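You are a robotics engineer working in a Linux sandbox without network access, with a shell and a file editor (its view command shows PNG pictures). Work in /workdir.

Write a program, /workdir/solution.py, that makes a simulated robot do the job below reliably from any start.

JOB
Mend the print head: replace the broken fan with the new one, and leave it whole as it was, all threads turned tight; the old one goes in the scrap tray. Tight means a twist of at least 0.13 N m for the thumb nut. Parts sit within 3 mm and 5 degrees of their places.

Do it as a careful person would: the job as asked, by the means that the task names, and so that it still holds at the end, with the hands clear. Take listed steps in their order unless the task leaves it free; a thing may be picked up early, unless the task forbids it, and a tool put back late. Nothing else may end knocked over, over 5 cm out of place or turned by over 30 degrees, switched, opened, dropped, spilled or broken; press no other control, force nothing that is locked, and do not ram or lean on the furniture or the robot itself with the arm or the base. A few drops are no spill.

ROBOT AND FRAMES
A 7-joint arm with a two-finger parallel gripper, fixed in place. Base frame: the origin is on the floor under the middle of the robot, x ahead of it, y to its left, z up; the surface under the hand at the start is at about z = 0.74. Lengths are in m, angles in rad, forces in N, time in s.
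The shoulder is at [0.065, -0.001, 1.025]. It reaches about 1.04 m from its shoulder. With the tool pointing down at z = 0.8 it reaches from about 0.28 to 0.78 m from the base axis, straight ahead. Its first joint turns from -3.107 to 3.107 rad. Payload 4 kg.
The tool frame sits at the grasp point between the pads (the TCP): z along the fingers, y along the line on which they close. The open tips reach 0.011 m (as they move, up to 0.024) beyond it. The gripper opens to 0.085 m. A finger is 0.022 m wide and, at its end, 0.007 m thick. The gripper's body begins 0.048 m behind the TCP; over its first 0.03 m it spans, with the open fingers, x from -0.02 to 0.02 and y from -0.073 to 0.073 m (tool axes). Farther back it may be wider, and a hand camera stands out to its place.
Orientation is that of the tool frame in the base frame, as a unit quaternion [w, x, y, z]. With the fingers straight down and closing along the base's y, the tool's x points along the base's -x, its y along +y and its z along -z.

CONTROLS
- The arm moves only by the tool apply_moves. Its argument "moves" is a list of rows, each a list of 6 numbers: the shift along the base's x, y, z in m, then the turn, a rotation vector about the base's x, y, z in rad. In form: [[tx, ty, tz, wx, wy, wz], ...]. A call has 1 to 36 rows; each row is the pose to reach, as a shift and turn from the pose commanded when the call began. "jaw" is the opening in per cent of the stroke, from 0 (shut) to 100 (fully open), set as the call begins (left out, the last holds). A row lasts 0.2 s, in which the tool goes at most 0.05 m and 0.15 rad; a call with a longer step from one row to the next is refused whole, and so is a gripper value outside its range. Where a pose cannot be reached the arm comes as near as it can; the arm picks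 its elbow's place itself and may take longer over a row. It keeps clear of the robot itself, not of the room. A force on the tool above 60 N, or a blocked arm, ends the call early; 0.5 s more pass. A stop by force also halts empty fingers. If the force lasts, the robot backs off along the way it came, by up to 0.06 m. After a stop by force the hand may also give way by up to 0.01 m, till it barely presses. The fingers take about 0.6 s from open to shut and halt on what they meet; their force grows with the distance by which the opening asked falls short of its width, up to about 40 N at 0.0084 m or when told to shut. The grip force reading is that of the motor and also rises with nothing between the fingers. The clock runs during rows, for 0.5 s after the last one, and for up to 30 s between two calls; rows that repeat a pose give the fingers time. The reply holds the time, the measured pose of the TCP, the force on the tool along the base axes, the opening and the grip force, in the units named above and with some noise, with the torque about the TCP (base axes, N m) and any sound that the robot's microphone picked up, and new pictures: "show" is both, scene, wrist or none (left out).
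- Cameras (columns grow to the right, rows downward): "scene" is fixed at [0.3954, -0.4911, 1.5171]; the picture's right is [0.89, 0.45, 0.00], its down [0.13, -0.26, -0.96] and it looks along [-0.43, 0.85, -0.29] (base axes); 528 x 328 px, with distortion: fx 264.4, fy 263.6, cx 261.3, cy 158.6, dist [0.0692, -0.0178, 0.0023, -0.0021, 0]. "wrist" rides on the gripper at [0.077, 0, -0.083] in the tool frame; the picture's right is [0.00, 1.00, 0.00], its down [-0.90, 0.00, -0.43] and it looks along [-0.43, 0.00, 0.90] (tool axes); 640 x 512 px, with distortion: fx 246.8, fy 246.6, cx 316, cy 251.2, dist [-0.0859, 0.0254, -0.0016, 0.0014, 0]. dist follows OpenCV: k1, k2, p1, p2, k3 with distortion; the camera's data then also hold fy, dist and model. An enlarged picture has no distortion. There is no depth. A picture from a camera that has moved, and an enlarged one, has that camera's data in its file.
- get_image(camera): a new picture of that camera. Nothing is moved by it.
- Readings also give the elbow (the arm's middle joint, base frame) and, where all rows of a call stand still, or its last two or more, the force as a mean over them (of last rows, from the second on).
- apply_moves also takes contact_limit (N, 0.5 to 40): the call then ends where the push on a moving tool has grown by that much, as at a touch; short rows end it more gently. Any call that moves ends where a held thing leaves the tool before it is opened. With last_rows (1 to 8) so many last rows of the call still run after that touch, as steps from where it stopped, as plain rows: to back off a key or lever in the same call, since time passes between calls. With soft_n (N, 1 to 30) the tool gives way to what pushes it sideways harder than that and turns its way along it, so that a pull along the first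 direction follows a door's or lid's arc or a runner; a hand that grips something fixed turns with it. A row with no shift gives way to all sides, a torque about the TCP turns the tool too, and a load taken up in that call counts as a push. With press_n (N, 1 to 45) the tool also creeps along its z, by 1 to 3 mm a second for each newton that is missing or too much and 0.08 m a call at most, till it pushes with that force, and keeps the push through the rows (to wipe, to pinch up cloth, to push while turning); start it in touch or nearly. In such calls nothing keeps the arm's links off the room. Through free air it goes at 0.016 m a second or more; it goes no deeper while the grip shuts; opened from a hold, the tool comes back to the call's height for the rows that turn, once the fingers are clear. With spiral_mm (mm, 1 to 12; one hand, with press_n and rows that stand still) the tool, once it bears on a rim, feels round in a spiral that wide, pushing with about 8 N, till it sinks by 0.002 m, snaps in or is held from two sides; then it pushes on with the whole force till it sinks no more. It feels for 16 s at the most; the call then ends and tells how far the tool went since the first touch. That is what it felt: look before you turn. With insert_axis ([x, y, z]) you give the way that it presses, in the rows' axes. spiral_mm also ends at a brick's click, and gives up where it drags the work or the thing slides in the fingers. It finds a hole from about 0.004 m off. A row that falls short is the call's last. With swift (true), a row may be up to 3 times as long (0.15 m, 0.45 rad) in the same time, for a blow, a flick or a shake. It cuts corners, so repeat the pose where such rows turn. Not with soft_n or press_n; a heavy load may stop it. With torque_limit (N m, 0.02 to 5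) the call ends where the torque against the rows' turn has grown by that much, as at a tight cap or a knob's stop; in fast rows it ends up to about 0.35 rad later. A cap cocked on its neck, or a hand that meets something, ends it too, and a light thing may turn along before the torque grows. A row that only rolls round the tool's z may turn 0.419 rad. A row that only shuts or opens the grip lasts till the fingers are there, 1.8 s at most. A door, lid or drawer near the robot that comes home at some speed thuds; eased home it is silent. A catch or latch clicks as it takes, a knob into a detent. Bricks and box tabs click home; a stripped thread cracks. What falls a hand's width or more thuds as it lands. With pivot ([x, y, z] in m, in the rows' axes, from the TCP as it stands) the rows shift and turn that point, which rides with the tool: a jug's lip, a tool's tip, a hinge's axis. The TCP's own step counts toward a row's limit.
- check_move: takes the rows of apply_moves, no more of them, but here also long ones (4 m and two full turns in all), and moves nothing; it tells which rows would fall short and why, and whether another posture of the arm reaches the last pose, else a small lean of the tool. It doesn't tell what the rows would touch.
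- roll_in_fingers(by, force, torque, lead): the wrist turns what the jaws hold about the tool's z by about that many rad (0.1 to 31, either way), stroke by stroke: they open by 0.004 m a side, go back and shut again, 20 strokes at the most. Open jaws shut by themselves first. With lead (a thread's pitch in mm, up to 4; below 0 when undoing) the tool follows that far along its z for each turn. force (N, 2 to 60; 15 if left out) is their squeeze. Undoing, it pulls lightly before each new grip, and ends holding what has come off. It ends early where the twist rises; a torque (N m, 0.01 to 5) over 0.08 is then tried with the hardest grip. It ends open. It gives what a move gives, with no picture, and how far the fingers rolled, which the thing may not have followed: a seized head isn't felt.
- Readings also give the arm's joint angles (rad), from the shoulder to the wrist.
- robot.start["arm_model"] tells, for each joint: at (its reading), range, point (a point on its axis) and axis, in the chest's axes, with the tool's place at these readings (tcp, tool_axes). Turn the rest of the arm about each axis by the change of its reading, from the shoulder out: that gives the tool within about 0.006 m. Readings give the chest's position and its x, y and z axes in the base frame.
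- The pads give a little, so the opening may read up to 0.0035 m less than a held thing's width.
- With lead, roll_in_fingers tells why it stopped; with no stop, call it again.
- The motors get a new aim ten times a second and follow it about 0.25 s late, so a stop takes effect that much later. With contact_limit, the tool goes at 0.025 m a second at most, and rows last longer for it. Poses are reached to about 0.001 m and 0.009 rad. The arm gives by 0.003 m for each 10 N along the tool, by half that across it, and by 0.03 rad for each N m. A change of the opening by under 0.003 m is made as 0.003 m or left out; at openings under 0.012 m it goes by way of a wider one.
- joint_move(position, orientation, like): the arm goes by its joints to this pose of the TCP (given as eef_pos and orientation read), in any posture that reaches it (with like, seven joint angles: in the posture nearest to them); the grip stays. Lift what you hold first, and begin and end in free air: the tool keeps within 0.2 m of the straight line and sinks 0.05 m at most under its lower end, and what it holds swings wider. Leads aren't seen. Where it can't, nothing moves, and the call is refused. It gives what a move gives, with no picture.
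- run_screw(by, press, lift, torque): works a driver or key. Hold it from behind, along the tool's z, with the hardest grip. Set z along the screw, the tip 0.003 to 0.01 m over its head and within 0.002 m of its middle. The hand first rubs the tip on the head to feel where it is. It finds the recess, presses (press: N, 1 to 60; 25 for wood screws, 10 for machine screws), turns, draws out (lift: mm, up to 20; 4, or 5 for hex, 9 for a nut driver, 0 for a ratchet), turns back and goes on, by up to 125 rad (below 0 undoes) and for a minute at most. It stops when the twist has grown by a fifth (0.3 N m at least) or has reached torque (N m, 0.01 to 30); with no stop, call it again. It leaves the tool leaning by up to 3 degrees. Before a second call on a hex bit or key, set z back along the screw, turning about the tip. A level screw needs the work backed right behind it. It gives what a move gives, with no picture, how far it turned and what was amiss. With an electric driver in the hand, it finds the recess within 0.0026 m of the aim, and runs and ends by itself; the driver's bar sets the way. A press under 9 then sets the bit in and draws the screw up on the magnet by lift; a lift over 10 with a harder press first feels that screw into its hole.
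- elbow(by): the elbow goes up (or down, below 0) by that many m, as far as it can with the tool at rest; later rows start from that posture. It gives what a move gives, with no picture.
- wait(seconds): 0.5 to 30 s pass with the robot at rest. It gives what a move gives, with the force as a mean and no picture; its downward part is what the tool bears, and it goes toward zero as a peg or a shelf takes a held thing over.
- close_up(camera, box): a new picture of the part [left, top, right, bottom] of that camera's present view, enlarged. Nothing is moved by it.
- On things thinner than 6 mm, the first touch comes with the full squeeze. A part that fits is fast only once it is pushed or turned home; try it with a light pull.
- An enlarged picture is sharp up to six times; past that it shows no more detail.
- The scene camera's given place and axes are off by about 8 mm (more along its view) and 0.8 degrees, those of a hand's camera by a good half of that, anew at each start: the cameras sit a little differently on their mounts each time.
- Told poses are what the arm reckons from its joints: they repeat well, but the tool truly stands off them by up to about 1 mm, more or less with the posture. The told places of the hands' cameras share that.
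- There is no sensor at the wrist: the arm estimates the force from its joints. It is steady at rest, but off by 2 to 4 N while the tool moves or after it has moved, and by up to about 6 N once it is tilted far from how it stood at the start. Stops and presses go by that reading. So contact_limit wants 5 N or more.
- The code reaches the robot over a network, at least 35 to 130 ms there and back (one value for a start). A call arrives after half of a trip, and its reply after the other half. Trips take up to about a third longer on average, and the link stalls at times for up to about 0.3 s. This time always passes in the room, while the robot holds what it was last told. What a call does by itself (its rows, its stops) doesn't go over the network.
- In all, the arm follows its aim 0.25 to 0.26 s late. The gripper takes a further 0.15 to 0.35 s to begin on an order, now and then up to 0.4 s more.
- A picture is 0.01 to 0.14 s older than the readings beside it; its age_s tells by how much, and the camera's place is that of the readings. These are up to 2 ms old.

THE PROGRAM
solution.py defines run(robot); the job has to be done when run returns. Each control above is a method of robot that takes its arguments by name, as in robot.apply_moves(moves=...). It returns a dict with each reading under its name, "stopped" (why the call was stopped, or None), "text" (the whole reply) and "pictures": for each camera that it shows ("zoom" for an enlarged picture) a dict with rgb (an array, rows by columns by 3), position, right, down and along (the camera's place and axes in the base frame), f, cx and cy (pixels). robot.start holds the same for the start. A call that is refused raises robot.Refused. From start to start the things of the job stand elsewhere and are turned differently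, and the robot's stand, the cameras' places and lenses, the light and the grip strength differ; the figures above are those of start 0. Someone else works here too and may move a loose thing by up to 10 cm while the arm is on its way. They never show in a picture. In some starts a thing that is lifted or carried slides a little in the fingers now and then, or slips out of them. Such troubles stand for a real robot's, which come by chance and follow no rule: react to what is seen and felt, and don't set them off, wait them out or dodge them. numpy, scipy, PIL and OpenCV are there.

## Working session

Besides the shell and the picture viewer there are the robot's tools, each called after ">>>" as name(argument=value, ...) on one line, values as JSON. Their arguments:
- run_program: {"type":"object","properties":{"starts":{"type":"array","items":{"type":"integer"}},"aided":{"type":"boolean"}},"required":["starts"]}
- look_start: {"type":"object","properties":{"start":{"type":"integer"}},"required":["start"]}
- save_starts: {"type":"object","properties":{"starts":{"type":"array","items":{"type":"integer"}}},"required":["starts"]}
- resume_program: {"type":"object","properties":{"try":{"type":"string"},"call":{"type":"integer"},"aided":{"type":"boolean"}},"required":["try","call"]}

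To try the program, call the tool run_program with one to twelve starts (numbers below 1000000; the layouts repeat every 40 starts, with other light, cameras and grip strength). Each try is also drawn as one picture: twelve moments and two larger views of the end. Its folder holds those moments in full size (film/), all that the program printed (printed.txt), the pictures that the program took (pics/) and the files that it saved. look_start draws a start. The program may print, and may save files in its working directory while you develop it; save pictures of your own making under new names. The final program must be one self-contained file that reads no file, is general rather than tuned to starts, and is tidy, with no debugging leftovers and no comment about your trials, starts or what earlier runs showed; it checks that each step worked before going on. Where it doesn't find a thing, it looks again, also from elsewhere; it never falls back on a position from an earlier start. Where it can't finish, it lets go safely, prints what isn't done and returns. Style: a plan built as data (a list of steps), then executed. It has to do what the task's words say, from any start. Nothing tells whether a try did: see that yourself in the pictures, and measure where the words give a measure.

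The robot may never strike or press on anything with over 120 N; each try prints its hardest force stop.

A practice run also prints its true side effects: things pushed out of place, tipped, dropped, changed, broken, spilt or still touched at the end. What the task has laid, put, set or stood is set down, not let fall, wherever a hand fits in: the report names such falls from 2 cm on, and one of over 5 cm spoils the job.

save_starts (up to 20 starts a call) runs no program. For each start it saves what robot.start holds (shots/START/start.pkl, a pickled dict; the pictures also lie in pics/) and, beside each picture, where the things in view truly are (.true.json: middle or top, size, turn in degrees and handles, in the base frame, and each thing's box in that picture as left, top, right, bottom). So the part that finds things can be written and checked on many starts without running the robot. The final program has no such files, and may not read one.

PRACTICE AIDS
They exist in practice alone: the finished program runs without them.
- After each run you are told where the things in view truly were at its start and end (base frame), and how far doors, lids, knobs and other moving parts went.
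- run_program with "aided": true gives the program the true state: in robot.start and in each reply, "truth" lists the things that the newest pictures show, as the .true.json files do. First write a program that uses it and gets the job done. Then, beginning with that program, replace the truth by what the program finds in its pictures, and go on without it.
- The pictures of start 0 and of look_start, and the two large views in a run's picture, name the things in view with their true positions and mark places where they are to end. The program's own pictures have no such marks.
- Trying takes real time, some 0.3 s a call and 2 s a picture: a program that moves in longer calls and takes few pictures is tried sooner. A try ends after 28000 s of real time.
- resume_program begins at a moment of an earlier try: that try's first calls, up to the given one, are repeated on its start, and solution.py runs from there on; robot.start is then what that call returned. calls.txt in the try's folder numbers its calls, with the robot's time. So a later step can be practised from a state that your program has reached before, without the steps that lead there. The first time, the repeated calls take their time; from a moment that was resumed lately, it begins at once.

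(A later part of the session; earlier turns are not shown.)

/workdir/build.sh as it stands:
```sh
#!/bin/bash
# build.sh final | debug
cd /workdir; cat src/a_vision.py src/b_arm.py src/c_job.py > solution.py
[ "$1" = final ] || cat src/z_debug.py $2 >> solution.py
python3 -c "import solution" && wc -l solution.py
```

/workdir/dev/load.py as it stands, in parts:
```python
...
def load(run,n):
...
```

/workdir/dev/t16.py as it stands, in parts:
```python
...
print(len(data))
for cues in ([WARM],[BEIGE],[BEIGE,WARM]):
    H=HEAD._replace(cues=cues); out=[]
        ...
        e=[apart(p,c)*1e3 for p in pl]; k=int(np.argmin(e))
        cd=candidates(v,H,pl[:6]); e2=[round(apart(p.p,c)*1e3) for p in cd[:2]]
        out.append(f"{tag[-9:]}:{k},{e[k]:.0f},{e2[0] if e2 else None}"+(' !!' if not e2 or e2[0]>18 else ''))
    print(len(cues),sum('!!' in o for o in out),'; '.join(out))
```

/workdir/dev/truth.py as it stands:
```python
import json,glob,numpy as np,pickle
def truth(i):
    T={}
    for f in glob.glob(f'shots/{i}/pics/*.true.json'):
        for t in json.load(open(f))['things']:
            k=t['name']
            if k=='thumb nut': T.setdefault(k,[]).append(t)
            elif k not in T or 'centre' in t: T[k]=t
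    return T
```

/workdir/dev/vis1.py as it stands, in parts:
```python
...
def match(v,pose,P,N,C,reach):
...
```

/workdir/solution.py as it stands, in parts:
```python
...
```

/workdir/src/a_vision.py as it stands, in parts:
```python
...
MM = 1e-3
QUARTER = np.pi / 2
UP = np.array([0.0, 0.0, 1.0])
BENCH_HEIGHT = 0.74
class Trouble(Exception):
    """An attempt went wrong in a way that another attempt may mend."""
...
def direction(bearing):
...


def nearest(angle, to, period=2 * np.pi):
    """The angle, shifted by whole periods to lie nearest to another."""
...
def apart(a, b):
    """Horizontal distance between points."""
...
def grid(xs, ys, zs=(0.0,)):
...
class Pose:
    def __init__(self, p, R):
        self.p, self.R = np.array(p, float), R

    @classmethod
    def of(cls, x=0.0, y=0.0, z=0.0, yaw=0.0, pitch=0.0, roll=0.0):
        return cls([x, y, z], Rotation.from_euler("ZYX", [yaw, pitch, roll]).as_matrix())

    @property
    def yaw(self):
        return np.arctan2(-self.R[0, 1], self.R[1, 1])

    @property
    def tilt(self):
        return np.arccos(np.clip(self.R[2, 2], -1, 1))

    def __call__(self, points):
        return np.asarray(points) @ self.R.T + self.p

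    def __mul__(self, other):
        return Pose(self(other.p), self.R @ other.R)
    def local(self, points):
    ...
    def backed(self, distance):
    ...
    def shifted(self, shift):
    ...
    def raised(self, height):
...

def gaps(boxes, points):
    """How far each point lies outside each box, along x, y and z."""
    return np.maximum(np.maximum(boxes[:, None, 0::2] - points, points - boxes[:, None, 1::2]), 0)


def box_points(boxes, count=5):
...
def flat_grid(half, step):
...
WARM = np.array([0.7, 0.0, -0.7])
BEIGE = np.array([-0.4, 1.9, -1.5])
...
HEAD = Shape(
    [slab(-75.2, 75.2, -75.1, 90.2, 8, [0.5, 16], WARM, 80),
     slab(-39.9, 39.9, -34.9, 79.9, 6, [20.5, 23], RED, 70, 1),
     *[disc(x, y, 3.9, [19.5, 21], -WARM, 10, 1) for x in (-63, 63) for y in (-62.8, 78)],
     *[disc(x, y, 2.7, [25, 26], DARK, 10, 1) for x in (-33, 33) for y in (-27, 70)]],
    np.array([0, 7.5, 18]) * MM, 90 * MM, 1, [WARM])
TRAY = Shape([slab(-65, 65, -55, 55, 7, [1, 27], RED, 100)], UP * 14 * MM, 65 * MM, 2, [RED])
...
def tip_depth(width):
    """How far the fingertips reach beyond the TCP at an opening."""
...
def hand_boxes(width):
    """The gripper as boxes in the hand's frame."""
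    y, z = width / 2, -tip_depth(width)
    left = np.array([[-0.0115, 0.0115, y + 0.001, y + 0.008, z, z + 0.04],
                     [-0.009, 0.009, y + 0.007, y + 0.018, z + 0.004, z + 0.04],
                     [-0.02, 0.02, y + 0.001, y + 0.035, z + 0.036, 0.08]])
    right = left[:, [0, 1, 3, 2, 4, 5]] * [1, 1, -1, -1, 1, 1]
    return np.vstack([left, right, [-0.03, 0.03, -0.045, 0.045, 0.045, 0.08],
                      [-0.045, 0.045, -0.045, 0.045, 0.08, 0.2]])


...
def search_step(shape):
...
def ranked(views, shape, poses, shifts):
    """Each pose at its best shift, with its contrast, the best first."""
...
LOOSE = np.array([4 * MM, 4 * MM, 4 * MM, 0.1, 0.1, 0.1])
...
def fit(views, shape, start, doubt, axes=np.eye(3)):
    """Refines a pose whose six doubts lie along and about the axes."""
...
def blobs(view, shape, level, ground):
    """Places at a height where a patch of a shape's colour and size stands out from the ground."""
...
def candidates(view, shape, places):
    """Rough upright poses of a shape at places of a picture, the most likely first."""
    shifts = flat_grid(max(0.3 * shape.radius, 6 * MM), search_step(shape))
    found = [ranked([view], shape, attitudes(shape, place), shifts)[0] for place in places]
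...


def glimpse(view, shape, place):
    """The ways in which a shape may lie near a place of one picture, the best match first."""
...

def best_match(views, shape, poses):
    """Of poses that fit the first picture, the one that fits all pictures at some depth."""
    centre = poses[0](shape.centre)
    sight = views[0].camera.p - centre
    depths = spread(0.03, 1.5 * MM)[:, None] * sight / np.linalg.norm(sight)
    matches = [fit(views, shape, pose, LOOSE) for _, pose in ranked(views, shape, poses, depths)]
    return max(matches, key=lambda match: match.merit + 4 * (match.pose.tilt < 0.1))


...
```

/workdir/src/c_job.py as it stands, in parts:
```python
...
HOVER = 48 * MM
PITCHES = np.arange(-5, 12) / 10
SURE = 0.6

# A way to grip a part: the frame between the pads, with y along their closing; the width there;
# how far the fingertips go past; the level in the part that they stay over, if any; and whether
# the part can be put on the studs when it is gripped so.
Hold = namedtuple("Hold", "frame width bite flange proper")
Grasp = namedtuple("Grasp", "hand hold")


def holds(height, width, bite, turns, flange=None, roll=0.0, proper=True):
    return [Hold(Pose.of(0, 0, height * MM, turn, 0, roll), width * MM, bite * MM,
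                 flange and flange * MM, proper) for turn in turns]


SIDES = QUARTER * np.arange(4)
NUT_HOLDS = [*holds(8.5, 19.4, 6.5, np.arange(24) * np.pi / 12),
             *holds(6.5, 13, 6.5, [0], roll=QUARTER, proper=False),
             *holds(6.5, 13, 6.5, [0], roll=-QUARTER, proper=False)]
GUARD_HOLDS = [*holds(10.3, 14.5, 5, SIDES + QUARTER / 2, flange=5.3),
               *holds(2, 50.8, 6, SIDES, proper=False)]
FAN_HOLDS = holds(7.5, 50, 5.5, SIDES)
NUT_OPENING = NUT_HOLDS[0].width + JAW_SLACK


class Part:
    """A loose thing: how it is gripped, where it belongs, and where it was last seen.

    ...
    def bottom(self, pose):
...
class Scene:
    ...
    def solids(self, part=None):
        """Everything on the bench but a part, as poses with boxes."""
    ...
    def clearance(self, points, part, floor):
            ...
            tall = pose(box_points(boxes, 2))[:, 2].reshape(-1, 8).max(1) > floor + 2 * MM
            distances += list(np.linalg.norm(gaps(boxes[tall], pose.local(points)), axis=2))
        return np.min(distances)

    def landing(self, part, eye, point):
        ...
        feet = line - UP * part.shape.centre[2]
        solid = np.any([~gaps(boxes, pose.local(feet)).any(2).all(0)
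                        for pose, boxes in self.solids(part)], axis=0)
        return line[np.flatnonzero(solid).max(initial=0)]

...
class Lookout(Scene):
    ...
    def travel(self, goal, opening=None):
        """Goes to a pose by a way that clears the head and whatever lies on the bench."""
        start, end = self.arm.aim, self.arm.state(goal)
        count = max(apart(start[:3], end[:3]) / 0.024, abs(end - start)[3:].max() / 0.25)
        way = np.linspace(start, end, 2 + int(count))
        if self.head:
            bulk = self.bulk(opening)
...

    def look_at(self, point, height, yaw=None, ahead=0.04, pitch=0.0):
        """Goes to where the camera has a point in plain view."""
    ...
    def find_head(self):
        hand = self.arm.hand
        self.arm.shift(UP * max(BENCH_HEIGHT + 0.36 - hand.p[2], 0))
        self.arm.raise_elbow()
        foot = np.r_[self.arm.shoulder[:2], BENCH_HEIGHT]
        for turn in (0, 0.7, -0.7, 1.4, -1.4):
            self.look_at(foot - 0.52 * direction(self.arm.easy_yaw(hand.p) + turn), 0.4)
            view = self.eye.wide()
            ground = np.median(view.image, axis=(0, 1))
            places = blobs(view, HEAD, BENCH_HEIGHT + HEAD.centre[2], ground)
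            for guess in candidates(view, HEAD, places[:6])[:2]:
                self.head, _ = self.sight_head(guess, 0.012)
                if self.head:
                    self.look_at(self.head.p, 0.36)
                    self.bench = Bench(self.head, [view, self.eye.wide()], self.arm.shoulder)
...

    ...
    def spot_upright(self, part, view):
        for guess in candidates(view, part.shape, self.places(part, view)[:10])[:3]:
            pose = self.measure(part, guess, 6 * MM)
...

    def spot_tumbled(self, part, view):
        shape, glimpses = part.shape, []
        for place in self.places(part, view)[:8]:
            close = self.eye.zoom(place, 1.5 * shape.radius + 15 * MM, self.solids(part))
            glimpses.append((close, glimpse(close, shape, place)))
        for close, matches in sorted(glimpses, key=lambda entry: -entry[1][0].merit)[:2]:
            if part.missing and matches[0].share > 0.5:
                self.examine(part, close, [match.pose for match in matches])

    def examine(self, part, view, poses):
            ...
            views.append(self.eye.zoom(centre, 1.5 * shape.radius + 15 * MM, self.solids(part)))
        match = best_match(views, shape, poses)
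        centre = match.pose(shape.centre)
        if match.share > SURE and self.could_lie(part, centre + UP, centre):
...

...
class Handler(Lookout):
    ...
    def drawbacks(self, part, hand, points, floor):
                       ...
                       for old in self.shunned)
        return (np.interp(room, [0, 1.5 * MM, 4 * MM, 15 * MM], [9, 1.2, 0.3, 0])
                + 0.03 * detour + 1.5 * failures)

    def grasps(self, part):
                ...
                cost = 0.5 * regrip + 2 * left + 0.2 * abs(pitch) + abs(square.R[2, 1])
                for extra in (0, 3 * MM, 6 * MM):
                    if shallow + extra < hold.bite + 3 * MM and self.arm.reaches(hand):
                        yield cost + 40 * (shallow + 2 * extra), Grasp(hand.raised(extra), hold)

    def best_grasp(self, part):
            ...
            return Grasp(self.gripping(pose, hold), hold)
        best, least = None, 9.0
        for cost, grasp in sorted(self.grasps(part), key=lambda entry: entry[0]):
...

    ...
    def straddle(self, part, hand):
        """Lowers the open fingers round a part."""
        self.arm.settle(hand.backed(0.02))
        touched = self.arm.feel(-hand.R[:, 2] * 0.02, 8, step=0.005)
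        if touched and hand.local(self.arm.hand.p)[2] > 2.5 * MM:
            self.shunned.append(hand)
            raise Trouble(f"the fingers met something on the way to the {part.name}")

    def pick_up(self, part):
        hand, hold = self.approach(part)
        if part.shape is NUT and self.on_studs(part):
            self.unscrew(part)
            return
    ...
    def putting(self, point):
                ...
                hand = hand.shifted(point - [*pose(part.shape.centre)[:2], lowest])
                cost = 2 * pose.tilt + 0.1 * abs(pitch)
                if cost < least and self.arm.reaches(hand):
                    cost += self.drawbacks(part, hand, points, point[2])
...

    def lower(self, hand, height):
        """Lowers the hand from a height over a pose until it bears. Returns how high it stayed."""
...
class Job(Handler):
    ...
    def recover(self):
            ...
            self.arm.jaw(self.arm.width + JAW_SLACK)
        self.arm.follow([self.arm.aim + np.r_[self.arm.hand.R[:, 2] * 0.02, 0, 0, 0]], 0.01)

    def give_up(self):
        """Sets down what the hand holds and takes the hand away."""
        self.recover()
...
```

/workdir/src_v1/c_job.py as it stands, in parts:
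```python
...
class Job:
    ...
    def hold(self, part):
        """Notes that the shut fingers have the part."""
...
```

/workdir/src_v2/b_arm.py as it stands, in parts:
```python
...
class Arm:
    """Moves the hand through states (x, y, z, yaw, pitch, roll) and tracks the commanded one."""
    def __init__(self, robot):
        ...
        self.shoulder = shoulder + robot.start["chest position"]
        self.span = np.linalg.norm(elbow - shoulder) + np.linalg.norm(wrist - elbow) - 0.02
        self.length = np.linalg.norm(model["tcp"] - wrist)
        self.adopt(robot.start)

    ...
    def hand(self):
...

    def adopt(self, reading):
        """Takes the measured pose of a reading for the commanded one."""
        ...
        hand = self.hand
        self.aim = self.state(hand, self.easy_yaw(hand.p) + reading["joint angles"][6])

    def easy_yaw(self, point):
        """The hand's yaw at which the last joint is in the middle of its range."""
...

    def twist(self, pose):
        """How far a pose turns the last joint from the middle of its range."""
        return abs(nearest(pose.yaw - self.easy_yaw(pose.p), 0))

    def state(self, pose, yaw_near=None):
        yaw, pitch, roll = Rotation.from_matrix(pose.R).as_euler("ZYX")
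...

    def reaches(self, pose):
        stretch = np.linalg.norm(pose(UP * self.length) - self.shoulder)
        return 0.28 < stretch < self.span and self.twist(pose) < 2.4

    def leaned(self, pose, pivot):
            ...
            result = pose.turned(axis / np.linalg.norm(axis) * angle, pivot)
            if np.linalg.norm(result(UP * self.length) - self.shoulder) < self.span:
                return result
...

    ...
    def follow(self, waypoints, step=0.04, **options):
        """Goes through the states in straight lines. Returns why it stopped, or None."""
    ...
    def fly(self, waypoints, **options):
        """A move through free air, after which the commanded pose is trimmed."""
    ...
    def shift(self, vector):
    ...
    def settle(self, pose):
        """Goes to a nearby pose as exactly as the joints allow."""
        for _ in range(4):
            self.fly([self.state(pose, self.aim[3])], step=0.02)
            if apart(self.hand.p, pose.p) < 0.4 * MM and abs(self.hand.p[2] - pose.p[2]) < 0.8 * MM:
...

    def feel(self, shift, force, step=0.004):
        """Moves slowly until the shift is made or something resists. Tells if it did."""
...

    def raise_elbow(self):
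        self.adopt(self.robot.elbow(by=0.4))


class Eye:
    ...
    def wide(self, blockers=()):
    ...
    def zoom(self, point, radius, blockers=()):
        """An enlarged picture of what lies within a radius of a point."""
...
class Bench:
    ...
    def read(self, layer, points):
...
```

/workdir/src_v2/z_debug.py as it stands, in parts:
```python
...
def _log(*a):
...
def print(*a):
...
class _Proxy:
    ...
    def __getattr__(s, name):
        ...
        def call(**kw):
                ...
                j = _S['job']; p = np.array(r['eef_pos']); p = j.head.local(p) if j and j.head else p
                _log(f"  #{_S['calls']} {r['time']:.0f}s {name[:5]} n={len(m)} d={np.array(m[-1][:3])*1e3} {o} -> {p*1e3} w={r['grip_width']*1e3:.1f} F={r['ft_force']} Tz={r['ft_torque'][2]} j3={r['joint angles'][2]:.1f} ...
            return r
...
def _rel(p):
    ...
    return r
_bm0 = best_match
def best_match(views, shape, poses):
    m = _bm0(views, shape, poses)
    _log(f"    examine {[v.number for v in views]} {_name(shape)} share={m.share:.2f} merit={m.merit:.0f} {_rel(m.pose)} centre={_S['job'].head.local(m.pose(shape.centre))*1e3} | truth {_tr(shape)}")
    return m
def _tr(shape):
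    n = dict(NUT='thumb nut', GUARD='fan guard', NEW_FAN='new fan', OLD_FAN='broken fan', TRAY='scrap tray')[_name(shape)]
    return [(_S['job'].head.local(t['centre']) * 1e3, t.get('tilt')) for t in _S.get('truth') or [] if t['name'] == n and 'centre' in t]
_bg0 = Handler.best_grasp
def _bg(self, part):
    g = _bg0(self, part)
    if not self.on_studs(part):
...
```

```bash
cd /workdir && cat > dev/t17.py <<'E'
from load import *
import json
for s in range(40):
    d=pickle.load(open(f'shots/{s}/start.pkl','rb'))
    t={}
    for cam in ('wrist','scene'):
        e=json.load(open(f'shots/{s}/pics/000_{cam}.true.json')); e=e if isinstance(e,list) else e.get('things',e)
        for x in e: t.setdefault(x['name'],x)
    m=d['arm_model']; sh=np.array(m['point'])[1]+d['chest position']
    def pol(p): 
        q=np.array(p)-sh; return f"{np.degrees(np.arctan2(q[1],q[0])):5.0f}° r{np.hypot(*q[:2]):.2f}"
    o=f"{s:2d} sh {sh.round(3)} hand {pol(d['eef_pos'])} z{d['eef_pos'][2]:.2f} j={np.round(d['joint angles'],1)}"
    for n in ('broken fan','scrap tray','new fan'):
        x=t.get(n); o+=f" | {n[:5]} "+(pol(x.get('centre') or x.get('top') or x.get('middle')) if x else '-')
    print(o)
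E
python3 dev/t17.py; cat dev/common.py
```

```text
 0 sh [ 0.07 -0.    1.02] hand    81° r0.45 z1.06 j=[ 1.3  0.3 -0.1  1.4  0.   1.4  1.7] | broke    46° r0.50 | scrap    78° r0.62 | new f    65° r0.46
 1 sh [0.07 0.   1.02] hand    95° r0.46 z1.03 j=[ 1.6  0.4 -0.   1.4  0.   1.3  1.5] | broke    37° r0.65 | scrap    61° r0.69 | new f    72° r0.72
 2 sh [ 0.07 -0.    1.02] hand    83° r0.47 z1.01 j=[ 1.4  0.4 -0.   1.4  0.   1.3  1.7] | broke    46° r0.54 | scrap    70° r0.61 | new f    90° r0.62
 3 sh [ 0.06 -0.    1.02] hand    44° r0.41 z1.02 j=[ 0.7  0.3 -0.1  1.6  0.   1.2  2.4] | broke    27° r0.63 | scrap    55° r0.67 | new f    58° r0.53
 4 sh [ 0.06 -0.    1.02] hand    14° r0.40 z1.09 j=[-0.5  0.4 -1.2  1.4  0.4  1.5  2.5] | broke    45° r0.50 | scrap    83° r0.70 | new f    64° r0.55
 5 sh [ 0.06 -0.    1.02] hand    53° r0.42 z1.09 j=[ 0.9  0.3 -0.   1.4  0.   1.5  2.2] | broke    30° r0.56 | scrap    51° r0.60 | new f    69° r0.59
 6 sh [0.07 0.   1.02] hand    95° r0.38 z1.08 j=[1.6 0.2 0.  1.6 0.  1.4 1.5] | broke    40° r0.55 | scrap    78° r0.61 | new f    76° r0.76
 7 sh [ 0.06 -0.    1.02] hand     4° r0.40 z1.11 j=[-0.8  0.6 -1.5  1.4  0.6  1.7  2.5] | broke    32° r0.67 | scrap    49° r0.72 | new f    71° r0.65
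 8 sh [ 0.06 -0.01  1.02] hand    13° r0.40 z1.03 j=[-0.5  0.4 -1.1  1.6  0.4  1.3  2.5] | broke    40° r0.50 | scrap    77° r0.55 | new f    64° r0.44
 9 sh [ 0.06 -0.    1.02] hand     8° r0.40 z1.10 j=[-0.7  0.6 -1.5  1.4  0.6  1.7  2.4] | broke   -10° r0.49 | scrap    16° r0.58 | new f    38° r0.52
10 sh [ 0.06 -0.    1.02] hand    50° r0.33 z1.11 j=[ 0.8  0.  -0.   1.6  0.   1.5  2.3] | broke    33° r0.66 | scrap    65° r0.70 | new f    44° r0.68
11 sh [ 0.06 -0.01  1.02] hand    26° r0.41 z1.03 j=[-0.   0.3 -0.7  1.6  0.2  1.3  2.5] | broke    35° r0.56 | scrap    66° r0.60 | new f    79° r0.69
12 sh [ 0.06 -0.    1.02] hand     3° r0.40 z1.03 j=[-0.7  0.4 -1.1  1.6  0.4  1.4  2.7] | broke    27° r0.63 | scrap    51° r0.66 | new f    48° r0.53
13 sh [ 0.06 -0.    1.02] hand    36° r0.49 z1.03 j=[ 0.5  0.5 -0.2  1.3  0.1  1.4  2.4] | broke    40° r0.50 | scrap    79° r0.50 | new f    88° r0.58
14 sh [ 0.06 -0.    1.02] hand    49° r0.41 z1.02 j=[0.8 0.3 0.  1.6 0.  1.3 2.3] | broke    30° r0.57 | scrap    57° r0.64 | new f    61° r0.50
15 sh [ 0.06 -0.01  1.02] hand    31° r0.42 z1.11 j=[ 0.2  0.3 -0.5  1.4  0.1  1.5  2.5] | broke    41° r0.60 | scrap    67° r0.67 | new f    80° r0.72
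16 sh [ 0.07 -0.    1.02] hand    74° r0.44 z1.06 j=[ 1.3  0.3 -0.   1.4  0.   1.4  1.9] | broke    30° r0.56 | scrap    56° r0.53 | new f    80° r0.57
17 sh [ 0.07 -0.    1.02] hand    74° r0.44 z1.01 j=[ 1.3  0.3 -0.   1.6  0.   1.2  1.9] | broke    30° r0.56 | scrap    55° r0.48 | new f    74° r0.57
18 sh [ 0.06 -0.01  1.02] hand    18° r0.40 z1.01 j=[-0.3  0.4 -0.9  1.7  0.3  1.2  2.5] | broke    30° r0.57 | scrap    61° r0.58 | new f    69° r0.73
19 sh [ 0.06 -0.01  1.02] hand    24° r0.48 z1.11 j=[ 0.1  0.5 -0.6  1.2  0.2  1.6  2.5] | broke    41° r0.60 | scrap    62° r0.64 | new f    72° r0.71
20 sh [ 0.06 -0.01  1.02] hand    28° r0.39 z1.07 j=[-0.1  0.2 -0.7  1.6  0.1  1.4  2.5] | broke    33° r0.67 | scrap    56° r0.66 | new f    71° r0.72
21 sh [ 0.06 -0.01  1.02] hand    16° r0.40 z1.12 j=[-0.5  0.4 -1.1  1.4  0.3  1.6  2.6] | broke    41° r0.65 | scrap    59° r0.66 | new f    68° r0.82
22 sh [ 0.06 -0.01  1.02] hand    30° r0.49 z1.02 j=[ 0.2  0.5 -0.5  1.3  0.2  1.3  2.4] | broke    28° r0.68 | scrap    67° r0.65 | new f    47° r0.64
23 sh [ 0.06 -0.    1.02] hand     4° r0.40 z1.11 j=[-0.8  0.6 -1.5  1.4  0.6  1.7  2.5] | broke    40° r0.56 | scrap    59° r0.67 | new f    76° r0.66
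24 sh [ 0.06 -0.    1.02] hand    55° r0.42 z1.09 j=[ 1.   0.3  0.   1.4 -0.   1.5  2.2] | broke    33° r0.66 | scrap    57° r0.72 | new f    46° r0.61
25 sh [ 0.06 -0.01  1.02] hand    16° r0.41 z1.12 j=[-0.5  0.4 -1.1  1.4  0.3  1.6  2.6] | broke    46° r0.50 | scrap    68° r0.51 | new f    93° r0.61
26 sh [ 0.06 -0.01  1.02] hand    33° r0.47 z1.03 j=[ 0.3  0.4 -0.3  1.4  0.1  1.4  2.5] | broke    41° r0.60 | scrap    60° r0.70 | new f    76° r0.65
27 sh [ 0.07 -0.    1.02] hand    82° r0.44 z1.01 j=[1.4 0.3 0.  1.5 0.  1.3 1.7] | broke    40° r0.55 | scrap    61° r0.54 | new f    76° r0.62
28 sh [ 0.06 -0.01  1.02] hand    11° r0.49 z1.01 j=[-0.4  0.6 -1.   1.4  0.5  1.4  2.5] | broke    40° r0.50 | scrap    67° r0.57 | new f    85° r0.54
29 sh [ 0.06 -0.    1.02] hand     6° r0.40 z1.09 j=[-0.7  0.6 -1.6  1.5  0.7  1.7  2.4] | broke    29° r0.52 | scrap    49° r0.58 | new f    71° r0.58
30 sh [ 0.06 -0.01  1.02] hand    22° r0.44 z1.08 j=[-0.1  0.4 -0.7  1.4  0.3  1.5  2.5] | broke    46° r0.55 | scrap    75° r0.59 | new f    85° r0.69
31 sh [ 0.07 -0.    1.02] hand    63° r0.43 z1.06 j=[ 1.   0.3 -0.1  1.5  0.   1.4  2. ] | broke    26° r0.58 | scrap    54° r0.53 | new f    69° r0.63
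32 sh [ 0.07 -0.    1.02] hand    82° r0.43 z1.10 j=[ 1.4  0.3  0.   1.4 -0.   1.5  1.7] | broke    41° r0.65 | scrap    65° r0.71 | new f    77° r0.75
33 sh [ 0.06 -0.    1.02] hand    52° r0.42 z1.03 j=[ 0.9  0.3 -0.   1.6  0.   1.3  2.2] | broke    46° r0.55 | scrap    80° r0.77 | new f    61° r0.61
34 sh [ 0.07 -0.    1.02] hand    74° r0.35 z1.09 j=[ 1.3  0.1 -0.   1.6  0.   1.4  1.9] | broke    41° r0.60 | scrap    79° r0.69 | new f    66° r0.61
35 sh [ 0.06 -0.    1.02] hand    59° r0.43 z1.04 j=[ 1.   0.3 -0.   1.5  0.   1.3  2.1] | broke    32° r0.61 | scrap    47° r0.55 | new f    68° r0.67
36 sh [ 0.06 -0.01  1.02] hand    -8° r0.44 z1.06 j=[ 0.2  0.3  0.5  1.4 -0.2  1.4 -2.8] | broke    28° r0.68 | scrap    66° r0.62 | new f    49° r0.65
37 sh [ 0.07 -0.    1.02] hand    75° r0.44 z1.08 j=[ 1.3  0.3  0.   1.4 -0.   1.5  1.8] | broke    41° r0.65 | scrap    78° r0.74 | new f    70° r0.67
38 sh [ 0.06 -0.    1.02] hand     5° r0.40 z1.06 j=[-0.7  0.4 -1.1  1.5  0.4  1.4  2.7] | broke    37° r0.66 | scrap    70° r0.73 | new f    54° r0.70
39 sh [ 0.06 -0.01  1.02] hand    26° r0.41 z1.07 j=[ 0.   0.3 -0.6  1.5  0.2  1.4  2.5] | broke    46° r0.55 | scrap    83° r0.66 | new f    66° r0.59
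import sys,pickle,glob,time; sys.path[:0]=['/workdir/src','/workdir/dev']
import numpy as np, cv2
np.set_printoptions(precision=2,suppress=True,linewidth=170)
from truth import truth
def mont(ims,cols,sc=1,out='pics/a.png'):
    ims=list(ims)
    while len(ims)%cols: ims.append(0*ims[0])
    cv2.imwrite(out,cv2.resize(np.vstack([np.hstack(ims[i:i+cols]) for i in range(0,len(ims),cols)]),None,fx=sc,fy=sc,interpolation=cv2.INTER_AREA))
def bgr(v): return np.clip(np.exp(v.image)-12,0,255).astype(np.uint8)[:,:,::-1].copy()
def dots(im,uv,col=(0,0,255),r=16):
    for q in uv: cv2.circle(im,tuple(np.int32(np.clip(q,-1e4,1e4)*16)),r,col,-1,cv2.LINE_AA,4)
    return im
def handof(S,r):
    q=r['orientation']; return S.Pose(r['eef_pos'],S.Rotation.from_quat([*q[1:],q[0]]).as_matrix()@np.diag([-1.,1,-1]))
```

View /workdir/start0/pics/000_scene.png

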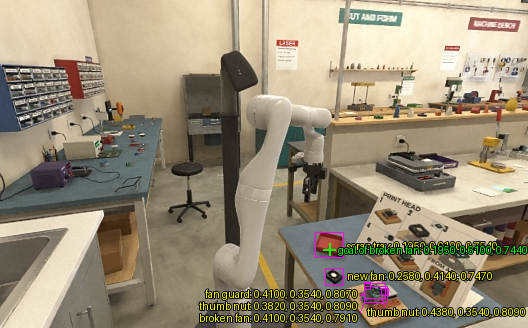

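```bash
cd /workdir && cp -r src src_v3 && python3 - <<'E'
import re
def sub(f, old, new, n=1):
    s=open(f).read(); assert s.count(old)>=1, (f, old); assert n!=1 or s.count(old)==1, ('multi', old)
    open(f,'w').write(s.replace(old,new))
A,B,C='src/a_vision.py','src/b_arm.py','src/c_job.py'

# ---- vision
sub(A,'90 * MM, 1, [WARM])','90 * MM, 1, [BEIGE, WARM])')
sub(A,'flat_grid(max(0.3 * shape.radius, 6 * MM), search_step(shape))','flat_grid(0.55 * shape.radius, search_step(shape))')
sub(A,'''def gaps(boxes, points):
    """How far each point lies outside each box, along x, y and z."""
    return np.maximum(np.maximum(boxes[:, None, 0::2] - points, points - boxes[:, None, 1::2]), 0)
''','''def gaps(boxes, points):
    """How far each point lies outside each box; negative inside it."""
    sides = np.maximum(boxes[:, None, 0::2] - points, points - boxes[:, None, 1::2])
    return np.linalg.norm(sides.clip(0), axis=2) + sides.max(2).clip(None, 0)
''')
sub(A,'''                      [-0.045, 0.045, -0.045, 0.045, 0.08, 0.2]])''','''                      [-0.045, 0.045, -0.045, 0.045, 0.08, 0.2],
                      [-0.05, 0.05, -0.05, 0.05, 0.23, 0.36]])''')
sub(A,'''def best_match(views, shape, poses):
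    """Of poses that fit the first picture, the one that fits all pictures at some depth."""
''','''def triangulate(views, shape, poses):
    """Fits poses that suit the first picture to all pictures, at whatever depth."""
''')
sub(A,'''    matches = [fit(views, shape, pose, LOOSE) for _, pose in ranked(views, shape, poses, depths)]
    return max(matches, key=lambda match: match.merit + 4 * (match.pose.tilt < 0.1))
''','''    return [fit(views, shape, pose, LOOSE) for _, pose in ranked(views, shape, poses, depths)]
''')

# ---- arm
sub(B,'''        self.span = np.linalg.norm(elbow - shoulder) + np.linalg.norm(wrist - elbow) - 0.02
''','''        self.links = np.linalg.norm([elbow - shoulder, wrist - elbow], axis=1)
        self.span = self.links.sum() - 0.02
''')
sub(B,'''    def adopt(self, reading):''','''    @property
    def joints(self):
        return self.reading["joint angles"]

    def adopt(self, reading):''')
sub(B,'reading["joint angles"][6])','self.joints[6])')
sub(B,'''    def twist(self, pose):
        """How far a pose turns the last joint from the middle of its range."""
        return abs(nearest(pose.yaw - self.easy_yaw(pose.p), 0))

''','')
sub(B,'''    def reaches(self, pose):
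        stretch = np.linalg.norm(pose(UP * self.length) - self.shoulder)
        return 0.28 < stretch < self.span and self.twist(pose) < 2.4
''','''    def posture(self, pose):
        """For a pose with the elbow up: the arm's stretch; whether the wrist is well off its
        stops and off the straight position, in which it would flip; the last joint's angle."""
        wrist = pose(UP * self.length)
        (upper, fore), stretch = self.links, np.linalg.norm(wrist - self.shoulder)
        sag = np.arccos(min((fore ** 2 + stretch ** 2 - upper ** 2) / (2 * fore * stretch), 1))
        slope = np.arccos((self.shoulder - wrist)[2] / stretch)
        R = Pose.of(yaw=self.easy_yaw(wrist), pitch=slope - sag).R.T @ pose.R
        supple = abs(np.arctan2(R[1, 2], -R[0, 2])) < 2.0 and np.cos(2.0) < R[2, 2] < np.cos(0.22)
        return stretch, supple, np.arctan2(-R[2, 1], R[2, 0])

    def reaches(self, pose):
        stretch, supple, twist = self.posture(pose)
        turn = nearest(pose.yaw - self.easy_yaw(pose.p), 0)
        return 0.28 < stretch < self.span and supple and max(abs(twist), abs(turn)) < 2.4

    def eased(self, state):
        """A state with no more of its lean than the wrist can follow."""
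        for share in np.linspace(1, 0, 21):
            result = np.r_[state[:4], state[4:] * share]
            if self.posture(Pose.of(*result))[1]:
                break
        return result
''')
sub(B,'''            if np.linalg.norm(result(UP * self.length) - self.shoulder) < self.span:''','''            if self.posture(result)[0] < self.span:''')
sub(B,'''    def raise_elbow(self):
        self.adopt(self.robot.elbow(by=0.4))
''','''    def keep_elbow_up(self):
        if abs(self.joints[2]) > 0.45:
            self.adopt(self.robot.elbow(by=0.4))

    def unflip(self, bearing):
        """If the wrist has flipped over, turns it back in free air at a bearing."""
        if self.joints[5] > 0:
            return
        free = np.r_[self.shoulder[:2], BENCH_HEIGHT + 0.3] + 0.48 * direction(bearing)
        self.follow([self.aim + [0, 0, 0.1, 0, 0, 0], np.r_[free, self.aim[3], 0, 0]])
        x, y, z, w = Rotation.from_euler("YZ".lower(), [np.pi, self.easy_yaw(free)]).as_quat()
        self.adopt(self.robot.joint_move(position=free.tolist(), orientation=[w, x, y, z],
                                         like=[bearing, 0.5, 0, 1.3, 0, 1.3, 0]))
'''.replace('"YZ".lower()','"yz"'))

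# ---- job
sub(C,'PITCHES = np.arange(-5, 12) / 10','PITCHES = np.arange(-8, 13) / 10')
sub(C,'''# A way to grip a part: the frame between the pads, with y along their closing; the width there;
# how far the fingertips go past; the level in the part that they stay over, if any; and whether
# the part can be put on the studs when it is gripped so.
Hold = namedtuple("Hold", "frame width bite flange proper")
Grasp = namedtuple("Grasp", "hand hold")


def holds(height, width, bite, turns, flange=None, roll=0.0, proper=True):
    return [Hold(Pose.of(0, 0, height * MM, turn, 0, roll), width * MM, bite * MM,
                 flange and flange * MM, proper) for turn in turns]


SIDES = QUARTER * np.arange(4)
NUT_HOLDS = [*holds(8.5, 19.4, 6.5, np.arange(24) * np.pi / 12),
             *holds(6.5, 13, 6.5, [0], roll=QUARTER, proper=False),
             *holds(6.5, 13, 6.5, [0], roll=-QUARTER, proper=False)]
GUARD_HOLDS = [*holds(10.3, 14.5, 5, SIDES + QUARTER / 2, flange=5.3),
               *holds(2, 50.8, 6, SIDES, proper=False)]
FAN_HOLDS = holds(7.5, 50, 5.5, SIDES)
''','''# A way to grip a part: the frame between the pads, with y along their closing; the width there;
# points of the face that a pad bears on; how far the fingertips go past the frame; the level in
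# the part that they stay over, if any; and whether the part can go on the studs when gripped so.
Hold = namedtuple("Hold", "frame width face bite flange proper")
Grasp = namedtuple("Grasp", "hand hold")


def holds(height, size, bite, turns, flange=None, roll=0.0, proper=True):
    length, width, depth = np.array(size) * MM
    face = grid(np.linspace(-0.5, 0.5, 11) * length, [0], np.linspace(-0.5, 0.5, 3) * depth)
    return [Hold(Pose.of(0, 0, height * MM, turn, 0, roll), width, face, bite * MM,
                 flange and flange * MM, proper) for turn in turns]


SIDES = QUARTER * np.arange(4)
NUT_HOLDS = [*holds(8.5, (0, 19.4, 9), 6.5, np.arange(24) * np.pi / 12),
             *holds(6.5, (9, 13, 9), 6.5, [0], roll=QUARTER, proper=False),
             *holds(6.5, (9, 13, 9), 6.5, [0], roll=-QUARTER, proper=False)]
GUARD_HOLDS = [*holds(10.3, (0, 14.5, 11), 5, SIDES + QUARTER / 2, flange=5.3),
               *holds(2, (44, 50.8, 0), 6, SIDES, proper=False)]
FAN_HOLDS = holds(7.5, (44, 50, 11), 5.5, SIDES)
# Ways to shift a grasp, across the fingers and upward, where its usual place is cramped.
DODGES = grid([0, -5 * MM, 5 * MM], [0], [0, 3 * MM, 6 * MM])
'''.replace('DODGES','LEEWAYS'))
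sub(C,'''            distances += list(np.linalg.norm(gaps(boxes[tall], pose.local(points)), axis=2))
        return np.min(distances)
''','''            distances += list(gaps(boxes[tall], pose.local(points)))
        return np.min(distances)

    def afloat(self, part, pose):
        """Whether nothing would bear a part at a pose."""
        points = pose(box_points(part.boxes))
        return 4 * MM < min(part.bottom(pose) - self.head.p[2], *(
            gaps(boxes, other.local(points)).min() for other, boxes in self.solids(part)))
''')
sub(C,'''        solid = np.any([~gaps(boxes, pose.local(feet)).any(2).all(0)
''','''        solid = np.any([gaps(boxes, pose.local(feet)).min(0) < 0
''')
sub(C,'''        start, end = self.arm.aim, self.arm.state(goal)
        count = max(apart(start[:3], end[:3]) / 0.024, abs(end - start)[3:].max() / 0.25)
        way = np.linspace(start, end, 2 + int(count))
''','''        self.arm.keep_elbow_up()
        start, end = self.arm.aim, self.arm.state(goal)
        count = max(apart(start[:3], end[:3]) / 0.024, abs(end - start)[3:].max() / 0.25)
        way = np.array([self.arm.eased(state) for state in np.linspace(start, end, 2 + int(count))])
''')
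sub(C,'''        hand = self.arm.hand
        self.arm.shift(UP * max(BENCH_HEIGHT + 0.36 - hand.p[2], 0))
        self.arm.raise_elbow()
        foot = np.r_[self.arm.shoulder[:2], BENCH_HEIGHT]
        for turn in (0, 0.7, -0.7, 1.4, -1.4):
            self.look_at(foot - 0.52 * direction(self.arm.easy_yaw(hand.p) + turn), 0.4)
            view = self.eye.wide()
            ground = np.median(view.image, axis=(0, 1))
            places = blobs(view, HEAD, BENCH_HEIGHT + HEAD.centre[2], ground)
            for guess in candidates(view, HEAD, places[:6])[:2]:
''','''        """Sweeps the bench, keeping out from under the mast at the robot's left."""
        foot = np.r_[self.arm.shoulder[:2], BENCH_HEIGHT]
        points = [foot + reach * direction(bearing) for reach in (0.52, 0.6)
                  for bearing in (1.0, 0.5, 0.0, -0.5, -1.0)]
        for point in sorted(points, key=lambda point: apart(point, self.arm.hand.p)):
            self.look_at(point, 0.34)
            view = self.eye.wide()
            ground = np.median(view.image, axis=(0, 1))
            places = blobs(view, HEAD, BENCH_HEIGHT + HEAD.centre[2], ground)
            for guess in candidates(view, HEAD, places[:12])[:3]:
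''')
sub(C,'self.look_at(self.head.p, 0.36)','self.look_at(self.head.p, 0.34)')
sub(C,'self.places(part, view)[:10])[:3]','self.places(part, view)[:24])[:3]')
sub(C,'''        shape, glimpses = part.shape, []
        for place in self.places(part, view)[:8]:
            close = self.eye.zoom(place, 1.5 * shape.radius + 15 * MM, self.solids(part))
            glimpses.append((close, glimpse(close, shape, place)))
        for close, matches in sorted(glimpses, key=lambda entry: -entry[1][0].merit)[:2]:
            if part.missing and matches[0].share > 0.5:
''','''        shape, places, glimpses = part.shape, self.places(part, view)[:24], []
        likely = [pose(shape.centre) for pose in candidates(view, shape, places)[:3]]
        likely += [place for place in places[:5]
                   if all(apart(place, other) > 0.3 * shape.radius for other in likely)]
        for place in likely:
            close = self.eye.zoom(place, 1.5 * shape.radius + 15 * MM, self.solids(part))
            glimpses.append((close, glimpse(close, shape, place)))
        for close, matches in sorted(glimpses, key=lambda entry: -entry[1][0].merit)[:3]:
            if part.missing and matches[0].share > 0.5:
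''')
sub(C,'''        match = best_match(views, shape, poses)
''','''        match = max(triangulate(views, shape, poses), key=lambda match: (
            match.merit * (0.6 if self.afloat(part, match.pose) else 1) + 4 * (match.pose.tilt < 0.1)))
''')
sub(C,'np.interp(room, [0, 1.5 * MM, 4 * MM, 15 * MM], [9, 1.2, 0.3, 0])','np.interp(room / MM, [-4, 0, 1.5, 4, 15], [20, 6, 1.2, 0.3, 0])')
sub(C,'''                for extra in (0, 3 * MM, 6 * MM):
                    if shallow + extra < hold.bite + 3 * MM and self.arm.reaches(hand):
                        yield cost + 40 * (shallow + 2 * extra), Grasp(hand.raised(extra), hold)
''','''                for leeway in LEEWAYS if self.arm.reaches(hand) else ():
                    moved = hand.shifted(direction(hand.yaw) * leeway[0] + UP * leeway[2])
                    x, _, z = moved.local((pose * hold.frame)(hold.face)).T
                    if ((abs(x) < 8 * MM) & (z + tip_depth(hold.width) > 3.5 * MM)).any():
                        yield cost + 40 * (shallow + 2 * abs(leeway).sum()), Grasp(moved, hold)
''')
sub(C,'best, least = None, 9.0','best, least = None, 20.0')
sub(C,'''        self.arm.settle(hand.backed(0.02))
        touched = self.arm.feel(-hand.R[:, 2] * 0.02, 8, step=0.005)
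        if touched and hand.local(self.arm.hand.p)[2] > 2.5 * MM:
            self.shunned.append(hand)
            raise Trouble(f"the fingers met something on the way to the {part.name}")
''','''        self.shunned.append(hand)
        self.arm.settle(hand.backed(0.02))
        touched = self.arm.feel(-hand.R[:, 2] * 0.02, 8, step=0.005)
        if touched and hand.local(self.arm.hand.p)[2] > 2.5 * MM:
            raise Trouble(f"the fingers met something on the way to the {part.name}")
        self.shunned.pop()
''')
sub(B,'self.fly([self.state(pose, self.aim[3])], step=0.02)','self.fly([self.state(pose, self.aim[3])], step=0.005, contact_limit=12)')
sub(C,'''                cost = 2 * pose.tilt + 0.1 * abs(pitch)
''','''                cost = 2 * pose.tilt + 0.1 * abs(pitch) + 40 * (part.bottom(pose) - lowest)
''')
sub(C,'''        self.arm.follow([self.arm.aim + np.r_[self.arm.hand.R[:, 2] * 0.02, 0, 0, 0]], 0.01)
''','''        self.arm.follow([self.arm.aim + np.r_[self.arm.hand.R[:, 2] * 0.02, 0, 0, 0]], 0.01)
        if self.head:
            self.arm.unflip(self.arm.easy_yaw(self.head.p) + np.pi)
''')
Z='src/z_debug.py'
sub(Z,'''_bm0 = best_match
def best_match(views, shape, poses):
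    m = _bm0(views, shape, poses)
''','''_bm0 = triangulate
def triangulate(views, shape, poses):
    ms = _bm0(views, shape, poses); m = max(ms, key=lambda m: m.merit)
''')
sub(Z,'''{_tr(shape)}")
    return m
''','''{_tr(shape)}")
    return ms
_pl0 = Part.place
def _pl(self, pose):
    _pl0(self, pose)
    if self.tumbled: _log(f"    placed {self.name} {_rel(pose)}")
Part.place = _pl
''')
sub(Z,"j3={r['joint angles'][2]:.1f} j7=","j3={r['joint angles'][2]:.1f} j5={r['joint angles'][4]:.1f} j6={r['joint angles'][5]:.1f} j7=")
E
./build.sh debug && cat > dev/t18.py <<'E'
from load import *
import os
class R: pass
errs=[]
for run in ('022_start7','022_start5','022_start3'):
    r=R(); r.start=pickle.load(open(f"shots/{run.split('start')[1]}/start.pkl",'rb')); arm=Arm(r)
    for f in sorted(glob.glob(f'runs/{run}/v*.pkl'))[::4]:
        d=pickle.load(open(f,'rb')); arm.adopt(d['reading']); s,ok,c=arm.posture(arm.hand)
        print(run,f[-8:],np.round(arm.joints,2)[[2,4,5,6]],round(s,2),ok,round(c,2), np.round(arm.aim[3:],2))
x,y,z,w=Rotation.from_euler("yz",[np.pi,0.3]).as_quat(); arm.reading=dict(orientation=[w,x,y,z],eef_pos=[0,0,0]); print(arm.hand.yaw,arm.hand.tilt)
E
python3 dev/t18.py | awk 'NR%2==0' | tail -60; python3 dev/t18.py | tail -1
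```

```text
1697 solution.py
022_start5 v117.pkl [ 0.7  -0.57  1.63  0.22] 0.7 True -0.0 [-2.11 -0.   -0.  ]
022_start5 v125.pkl [ 1.67 -0.61  1.43 -1.51] 0.7 True -2.08 [-3.43  1.1   0.  ]
022_start5 v133.pkl [ 0.61 -0.48  1.57  0.21] 0.69 True -0.0 [-2.05 -0.    0.  ]
022_start5 v141.pkl [ 1.01 -0.8   1.66  0.34] 0.69 True 0.0 [-2.04  0.   -0.01]
022_start5 v149.pkl [ 1.01 -0.8   1.66  0.34] 0.69 True 0.0 [-2.04  0.   -0.01]
022_start5 v157.pkl [ 1.02 -0.83  1.69  0.31] 0.7 True -0.0 [-2.11  0.    0.  ]
022_start5 v165.pkl [ 1.78 -0.72  1.45 -1.48] 0.7 True -2.09 [-3.43  1.1   0.  ]
022_start5 v173.pkl [ 0.69 -0.54  1.57  0.24] 0.69 True -0.0 [-2.05  0.    0.  ]
022_start5 v181.pkl [ 0.62 -0.48  1.56  0.22] 0.69 True -0.0 [-2.05  0.   -0.  ]
022_start5 v189.pkl [ 0.62 -0.48  1.56  0.22] 0.69 True -0.0 [-2.05  0.   -0.  ]
022_start5 v197.pkl [ 0.62 -0.48  1.56  0.22] 0.69 True 0.0 [-2.04  0.    0.  ]
022_start5 v205.pkl [ 0.49 -0.46  1.43  1.44] 0.71 True 1.3 [-0.79  0.01  0.04]
022_start5 v213.pkl [ 0.77 -0.6   1.6   0.26] 0.69 True -0.0 [-2.04 -0.    0.01]
022_start5 v221.pkl [ 1.74 -0.68  1.45 -1.49] 0.7 True -2.09 [-3.43  1.1   0.  ]
022_start5 v229.pkl [ 1.06 -0.84  1.68  0.34] 0.69 True 0.0 [-2.04 -0.   -0.  ]
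022_start5 v237.pkl [ 1.06 -0.86  1.69  0.33] 0.7 True 0.01 [-2.1  0.   0. ]
022_start5 v245.pkl [ 0.92 -0.84  1.52  1.57] 0.7 True 1.29 [-0.81 -0.01  0.  ]
022_start5 v253.pkl [ 1.06 -0.84  1.68  0.34] 0.69 True -0.0 [-2.05 -0.   -0.  ]
022_start5 v261.pkl [ 1.77 -0.71  1.46 -1.48] 0.7 True -2.08 [-3.43  1.1   0.01]
022_start5 v269.pkl [ 1.06 -0.84  1.68  0.34] 0.69 True -0.01 [-2.05 -0.    0.  ]
022_start5 v277.pkl [ 1.12 -0.9   1.7   0.36] 0.69 True -0.0 [-2.05  0.    0.  ]
022_start5 v285.pkl [ 1.12 -0.9   1.7   0.36] 0.69 True -0.0 [-2.05  0.    0.  ]
022_start5 v293.pkl [ 0.97 -0.82  1.61  1.54] 0.7 True 1.25 [-0.85 -0.   -0.  ]
022_start5 v301.pkl [ 1.37 -1.16  1.47 -0.57] 0.59 True -1.3 [-3.74  0.01 -0.  ]
022_start5 v309.pkl [ 1.34 -0.88  1.68  0.55] 0.63 True -0.01 [-2.51  0.    0.  ]
022_start5 v317.pkl [ 1.22 -0.98  1.72  0.39] 0.69 True 0.0 [-2.04  0.    0.  ]
022_start5 v325.pkl [ 1.22 -0.98  1.72  0.39] 0.69 True 0.0 [-2.04  0.    0.  ]
022_start5 v333.pkl [ 1.07 -0.92  1.65  1.57] 0.7 True 1.25 [-0.85 -0.01 -0.  ]
022_start5 v341.pkl [ 1.4  -1.2   1.51 -0.59] 0.6 True -1.3 [-3.73  0.   -0.  ]
022_start5 v349.pkl [ 1.4  -0.92  1.71  0.57] 0.63 True -0.0 [-2.51 -0.   -0.  ]
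022_start5 v357.pkl [ 0.92 -0.72  1.62  0.31] 0.69 True -0.0 [-2.04  0.    0.  ]
022_start5 v365.pkl [ 0.92 -0.72  1.62  0.31] 0.69 True -0.0 [-2.04  0.    0.  ]
022_start5 v373.pkl [ 1.07 -0.86  1.69  0.34] 0.69 True -0.0 [-2.05 -0.   -0.  ]
022_start5 v381.pkl [ 0.87 -0.8   1.43  1.61] 0.69 True 1.3 [-0.81 -0.    0.  ]
022_start5 v389.pkl [ 0.89 -0.76  1.59  1.53] 0.7 True 1.26 [-0.84 -0.   -0.  ]
022_start5 v397.pkl [ 1.26 -0.82  1.65  0.52] 0.63 True -0.0 [-2.51 -0.   -0.  ]
022_start5 v405.pkl [ 1.26 -0.82  1.65  0.52] 0.63 True -0.0 [-2.51 -0.   -0.  ]
022_start5 v413.pkl [ 1.16 -0.92  1.7   0.38] 0.69 True 0.0 [-2.04  0.   -0.  ]
022_start5 v421.pkl [ 1.04 -0.96  1.56  1.58] 0.71 True 1.3 [-0.81 -0.    0.  ]
022_start3 v005.pkl [-0.07  0.06  1.25  1.83] 0.65 True 1.85 [-0.85 -0.   -0.  ]
022_start3 v013.pkl [ 0.3  -0.22  1.69  0.1 ] 0.7 True -0.0 [-2.01 -0.   -0.  ]
022_start3 v021.pkl [-0.16  0.12  1.49 -0.04] 0.68 True 0.01 [-2.61  0.    0.  ]
022_start3 v029.pkl [-0.43  0.39  1.26  1.12] 0.67 True 1.3 [-1.13 -0.    0.  ]
022_start3 v037.pkl [-0.32  0.18  1.22 -0.13] 0.57 True 0.01 [-2.45  0.   -0.  ]
022_start3 v045.pkl [-0.35  0.27  1.48 -0.12] 0.68 True -0.01 [-2.19 -0.   -0.  ]
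022_start3 v053.pkl [-0.35  0.27  1.48 -0.12] 0.68 True -0.01 [-2.19 -0.   -0.  ]
022_start3 v061.pkl [-0.64  0.54  1.48  1.04] 0.69 True 1.26 [-0.98  0.    0.  ]
022_start3 v069.pkl [-0.22  0.15  1.48 -0.08] 0.66 True -0.0 [-2.54 -0.    0.  ]
022_start3 v077.pkl [-0.32  0.23  1.58 -0.1 ] 0.69 True 0.0 [-2.02 -0.01 -0.  ]
022_start3 v085.pkl [ 0.06 -0.05  0.97 -1.25] 0.58 True -1.3 [-3.75 -0.    0.  ]
022_start3 v093.pkl [-0.19  0.14  1.23 -0.08] 0.62 True 0.0 [-2.67  0.    0.  ]
022_start3 v101.pkl [-0.57  0.52  1.03  0.94] 0.57 True 1.3 [-1.16  0.    0.  ]
022_start3 v109.pkl [ 0.02 -0.01  1.54 -1.24] 0.68 True -1.26 [-3.74  0.   -0.  ]
022_start3 v117.pkl [-0.07  0.06  1.66 -1.27] 0.71 True -1.27 [-3.23  0.   -0.  ]
022_start3 v125.pkl [ 0.26 -0.2   1.31 -1.13] 0.65 True -1.26 [-3.87  0.   -0.  ]
022_start3 v133.pkl [-0.28  0.2   1.56  1.18] 0.68 True 1.26 [-1.34 -0.   -0.  ]
022_start3 v141.pkl [-0.28  0.2   1.56  1.18] 0.68 True 1.26 [-1.34 -0.   -0.  ]
022_start3 v149.pkl [-0.35  0.29  1.69  1.17] 0.71 True 1.26 [-0.83 -0.   -0.  ]
022_start3 v157.pkl [-0.04  0.03  1.3   1.25] 0.65 True 1.26 [-1.47  0.    0.  ]
022_start3 v165.pkl [-0.01  0.01  1.34  1.31] 0.69 True 1.3 [-1.29 -0.    0.  ]
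0.30000000000000004 0.0
```

```bash
cd /workdir && sed -i 's/for cues in (\[WARM\],\[BEIGE\],\[BEIGE,WARM\]):/for cues in ([BEIGE,WARM],):/; s/pl\[:6\]/pl[:12]/; s/for p in cd\[:2\]\]/for p in cd[:3]]/; s/{e2\[0\] if e2 else None}/{e2}/' dev/t16.py && time python3 dev/t16.py
```

```text
50
2 1 _start2:1:2,28,[4, 7, 280]; start21:1:3,26,[7, 9, 202]; start33:1:2,26,[4, 3, 463]; start36:1:2,26,[7, 4, 445]; _start7:1:4,27,[6, 8, 207]; _start9:1:4,19,[5, 6, 249]; start10:1:2,29,[5, 1, 394]; _start2:1:2,28,[4, 6, 275]; start24:1:2,26,[2, 3, 341]; start35:1:2,36,[6, 163]; start35:3:3,25,[5, 183, 1212]; start35:5:5,29,[8, 10, 165]; start36:1:2,26,[7, 3, 445]; _start9:1:4,19,[5, 6, 250]; _start1:1:5,38,[9, 11, 310]; _start1:4:5,336,[] !!; _start1:5:2,26,[3, 7, 305]; _start3:1:2,39,[8, 13, 328]; _start5:1:2,34,[2, 6, 237]; _start7:1:4,27,[6, 8, 207]; _start8:1:4,35,[3, 2, 353]; s0:1,28,[8, 4, 367]; s3:1,19,[8, 11, 278]; s4:1,20,[10, 10, 320]; s5:1,32,[3, 5, 234]; s7:2,17,[12, 4, 251]; s8:4,26,[5, 3, 406]; s9:3,29,[8, 6, 270]; s10:2,31,[1, 2, 344]; s11:1,18,[2, 2, 341]; s13:4,15,[7, 1, 411]; s14:1,32,[5, 2, 255]; s15:1,16,[3, 0, 321]; s18:1,9,[9, 12, 303]; s19:2,19,[8, 4, 261]; s21:4,19,[13, 11, 249]; s22:1,27,[4, 3, 441]; s23:2,23,[4, 7, 267]; s24:1,30,[6, 5, 265]; s25:3,25,[4, 4, 224]; s26:2,28,[7, 12, 271]; s28:1,30,[6, 2, 287]; s29:3,25,[5, 8, 223]; s30:1,18,[1, 6]; s33:4,18,[4, 6, 389]; s34:2,30,[6, 4, 433]; s35:6,46,[10, 211]; s36:2,26,[10, 7]; s38:0,21,[4, 6, 308]; s39:0,26,[7, 7, 416]
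real	6m2.027s
user	5m59.952s
sys	0m0.656s
```

```bash
cd /workdir && ./build.sh debug dev/drop.py && nproc && ls runs | tail -3
```

```text
1720 solution.py
2
022_start7
022_start8
023_start7
```

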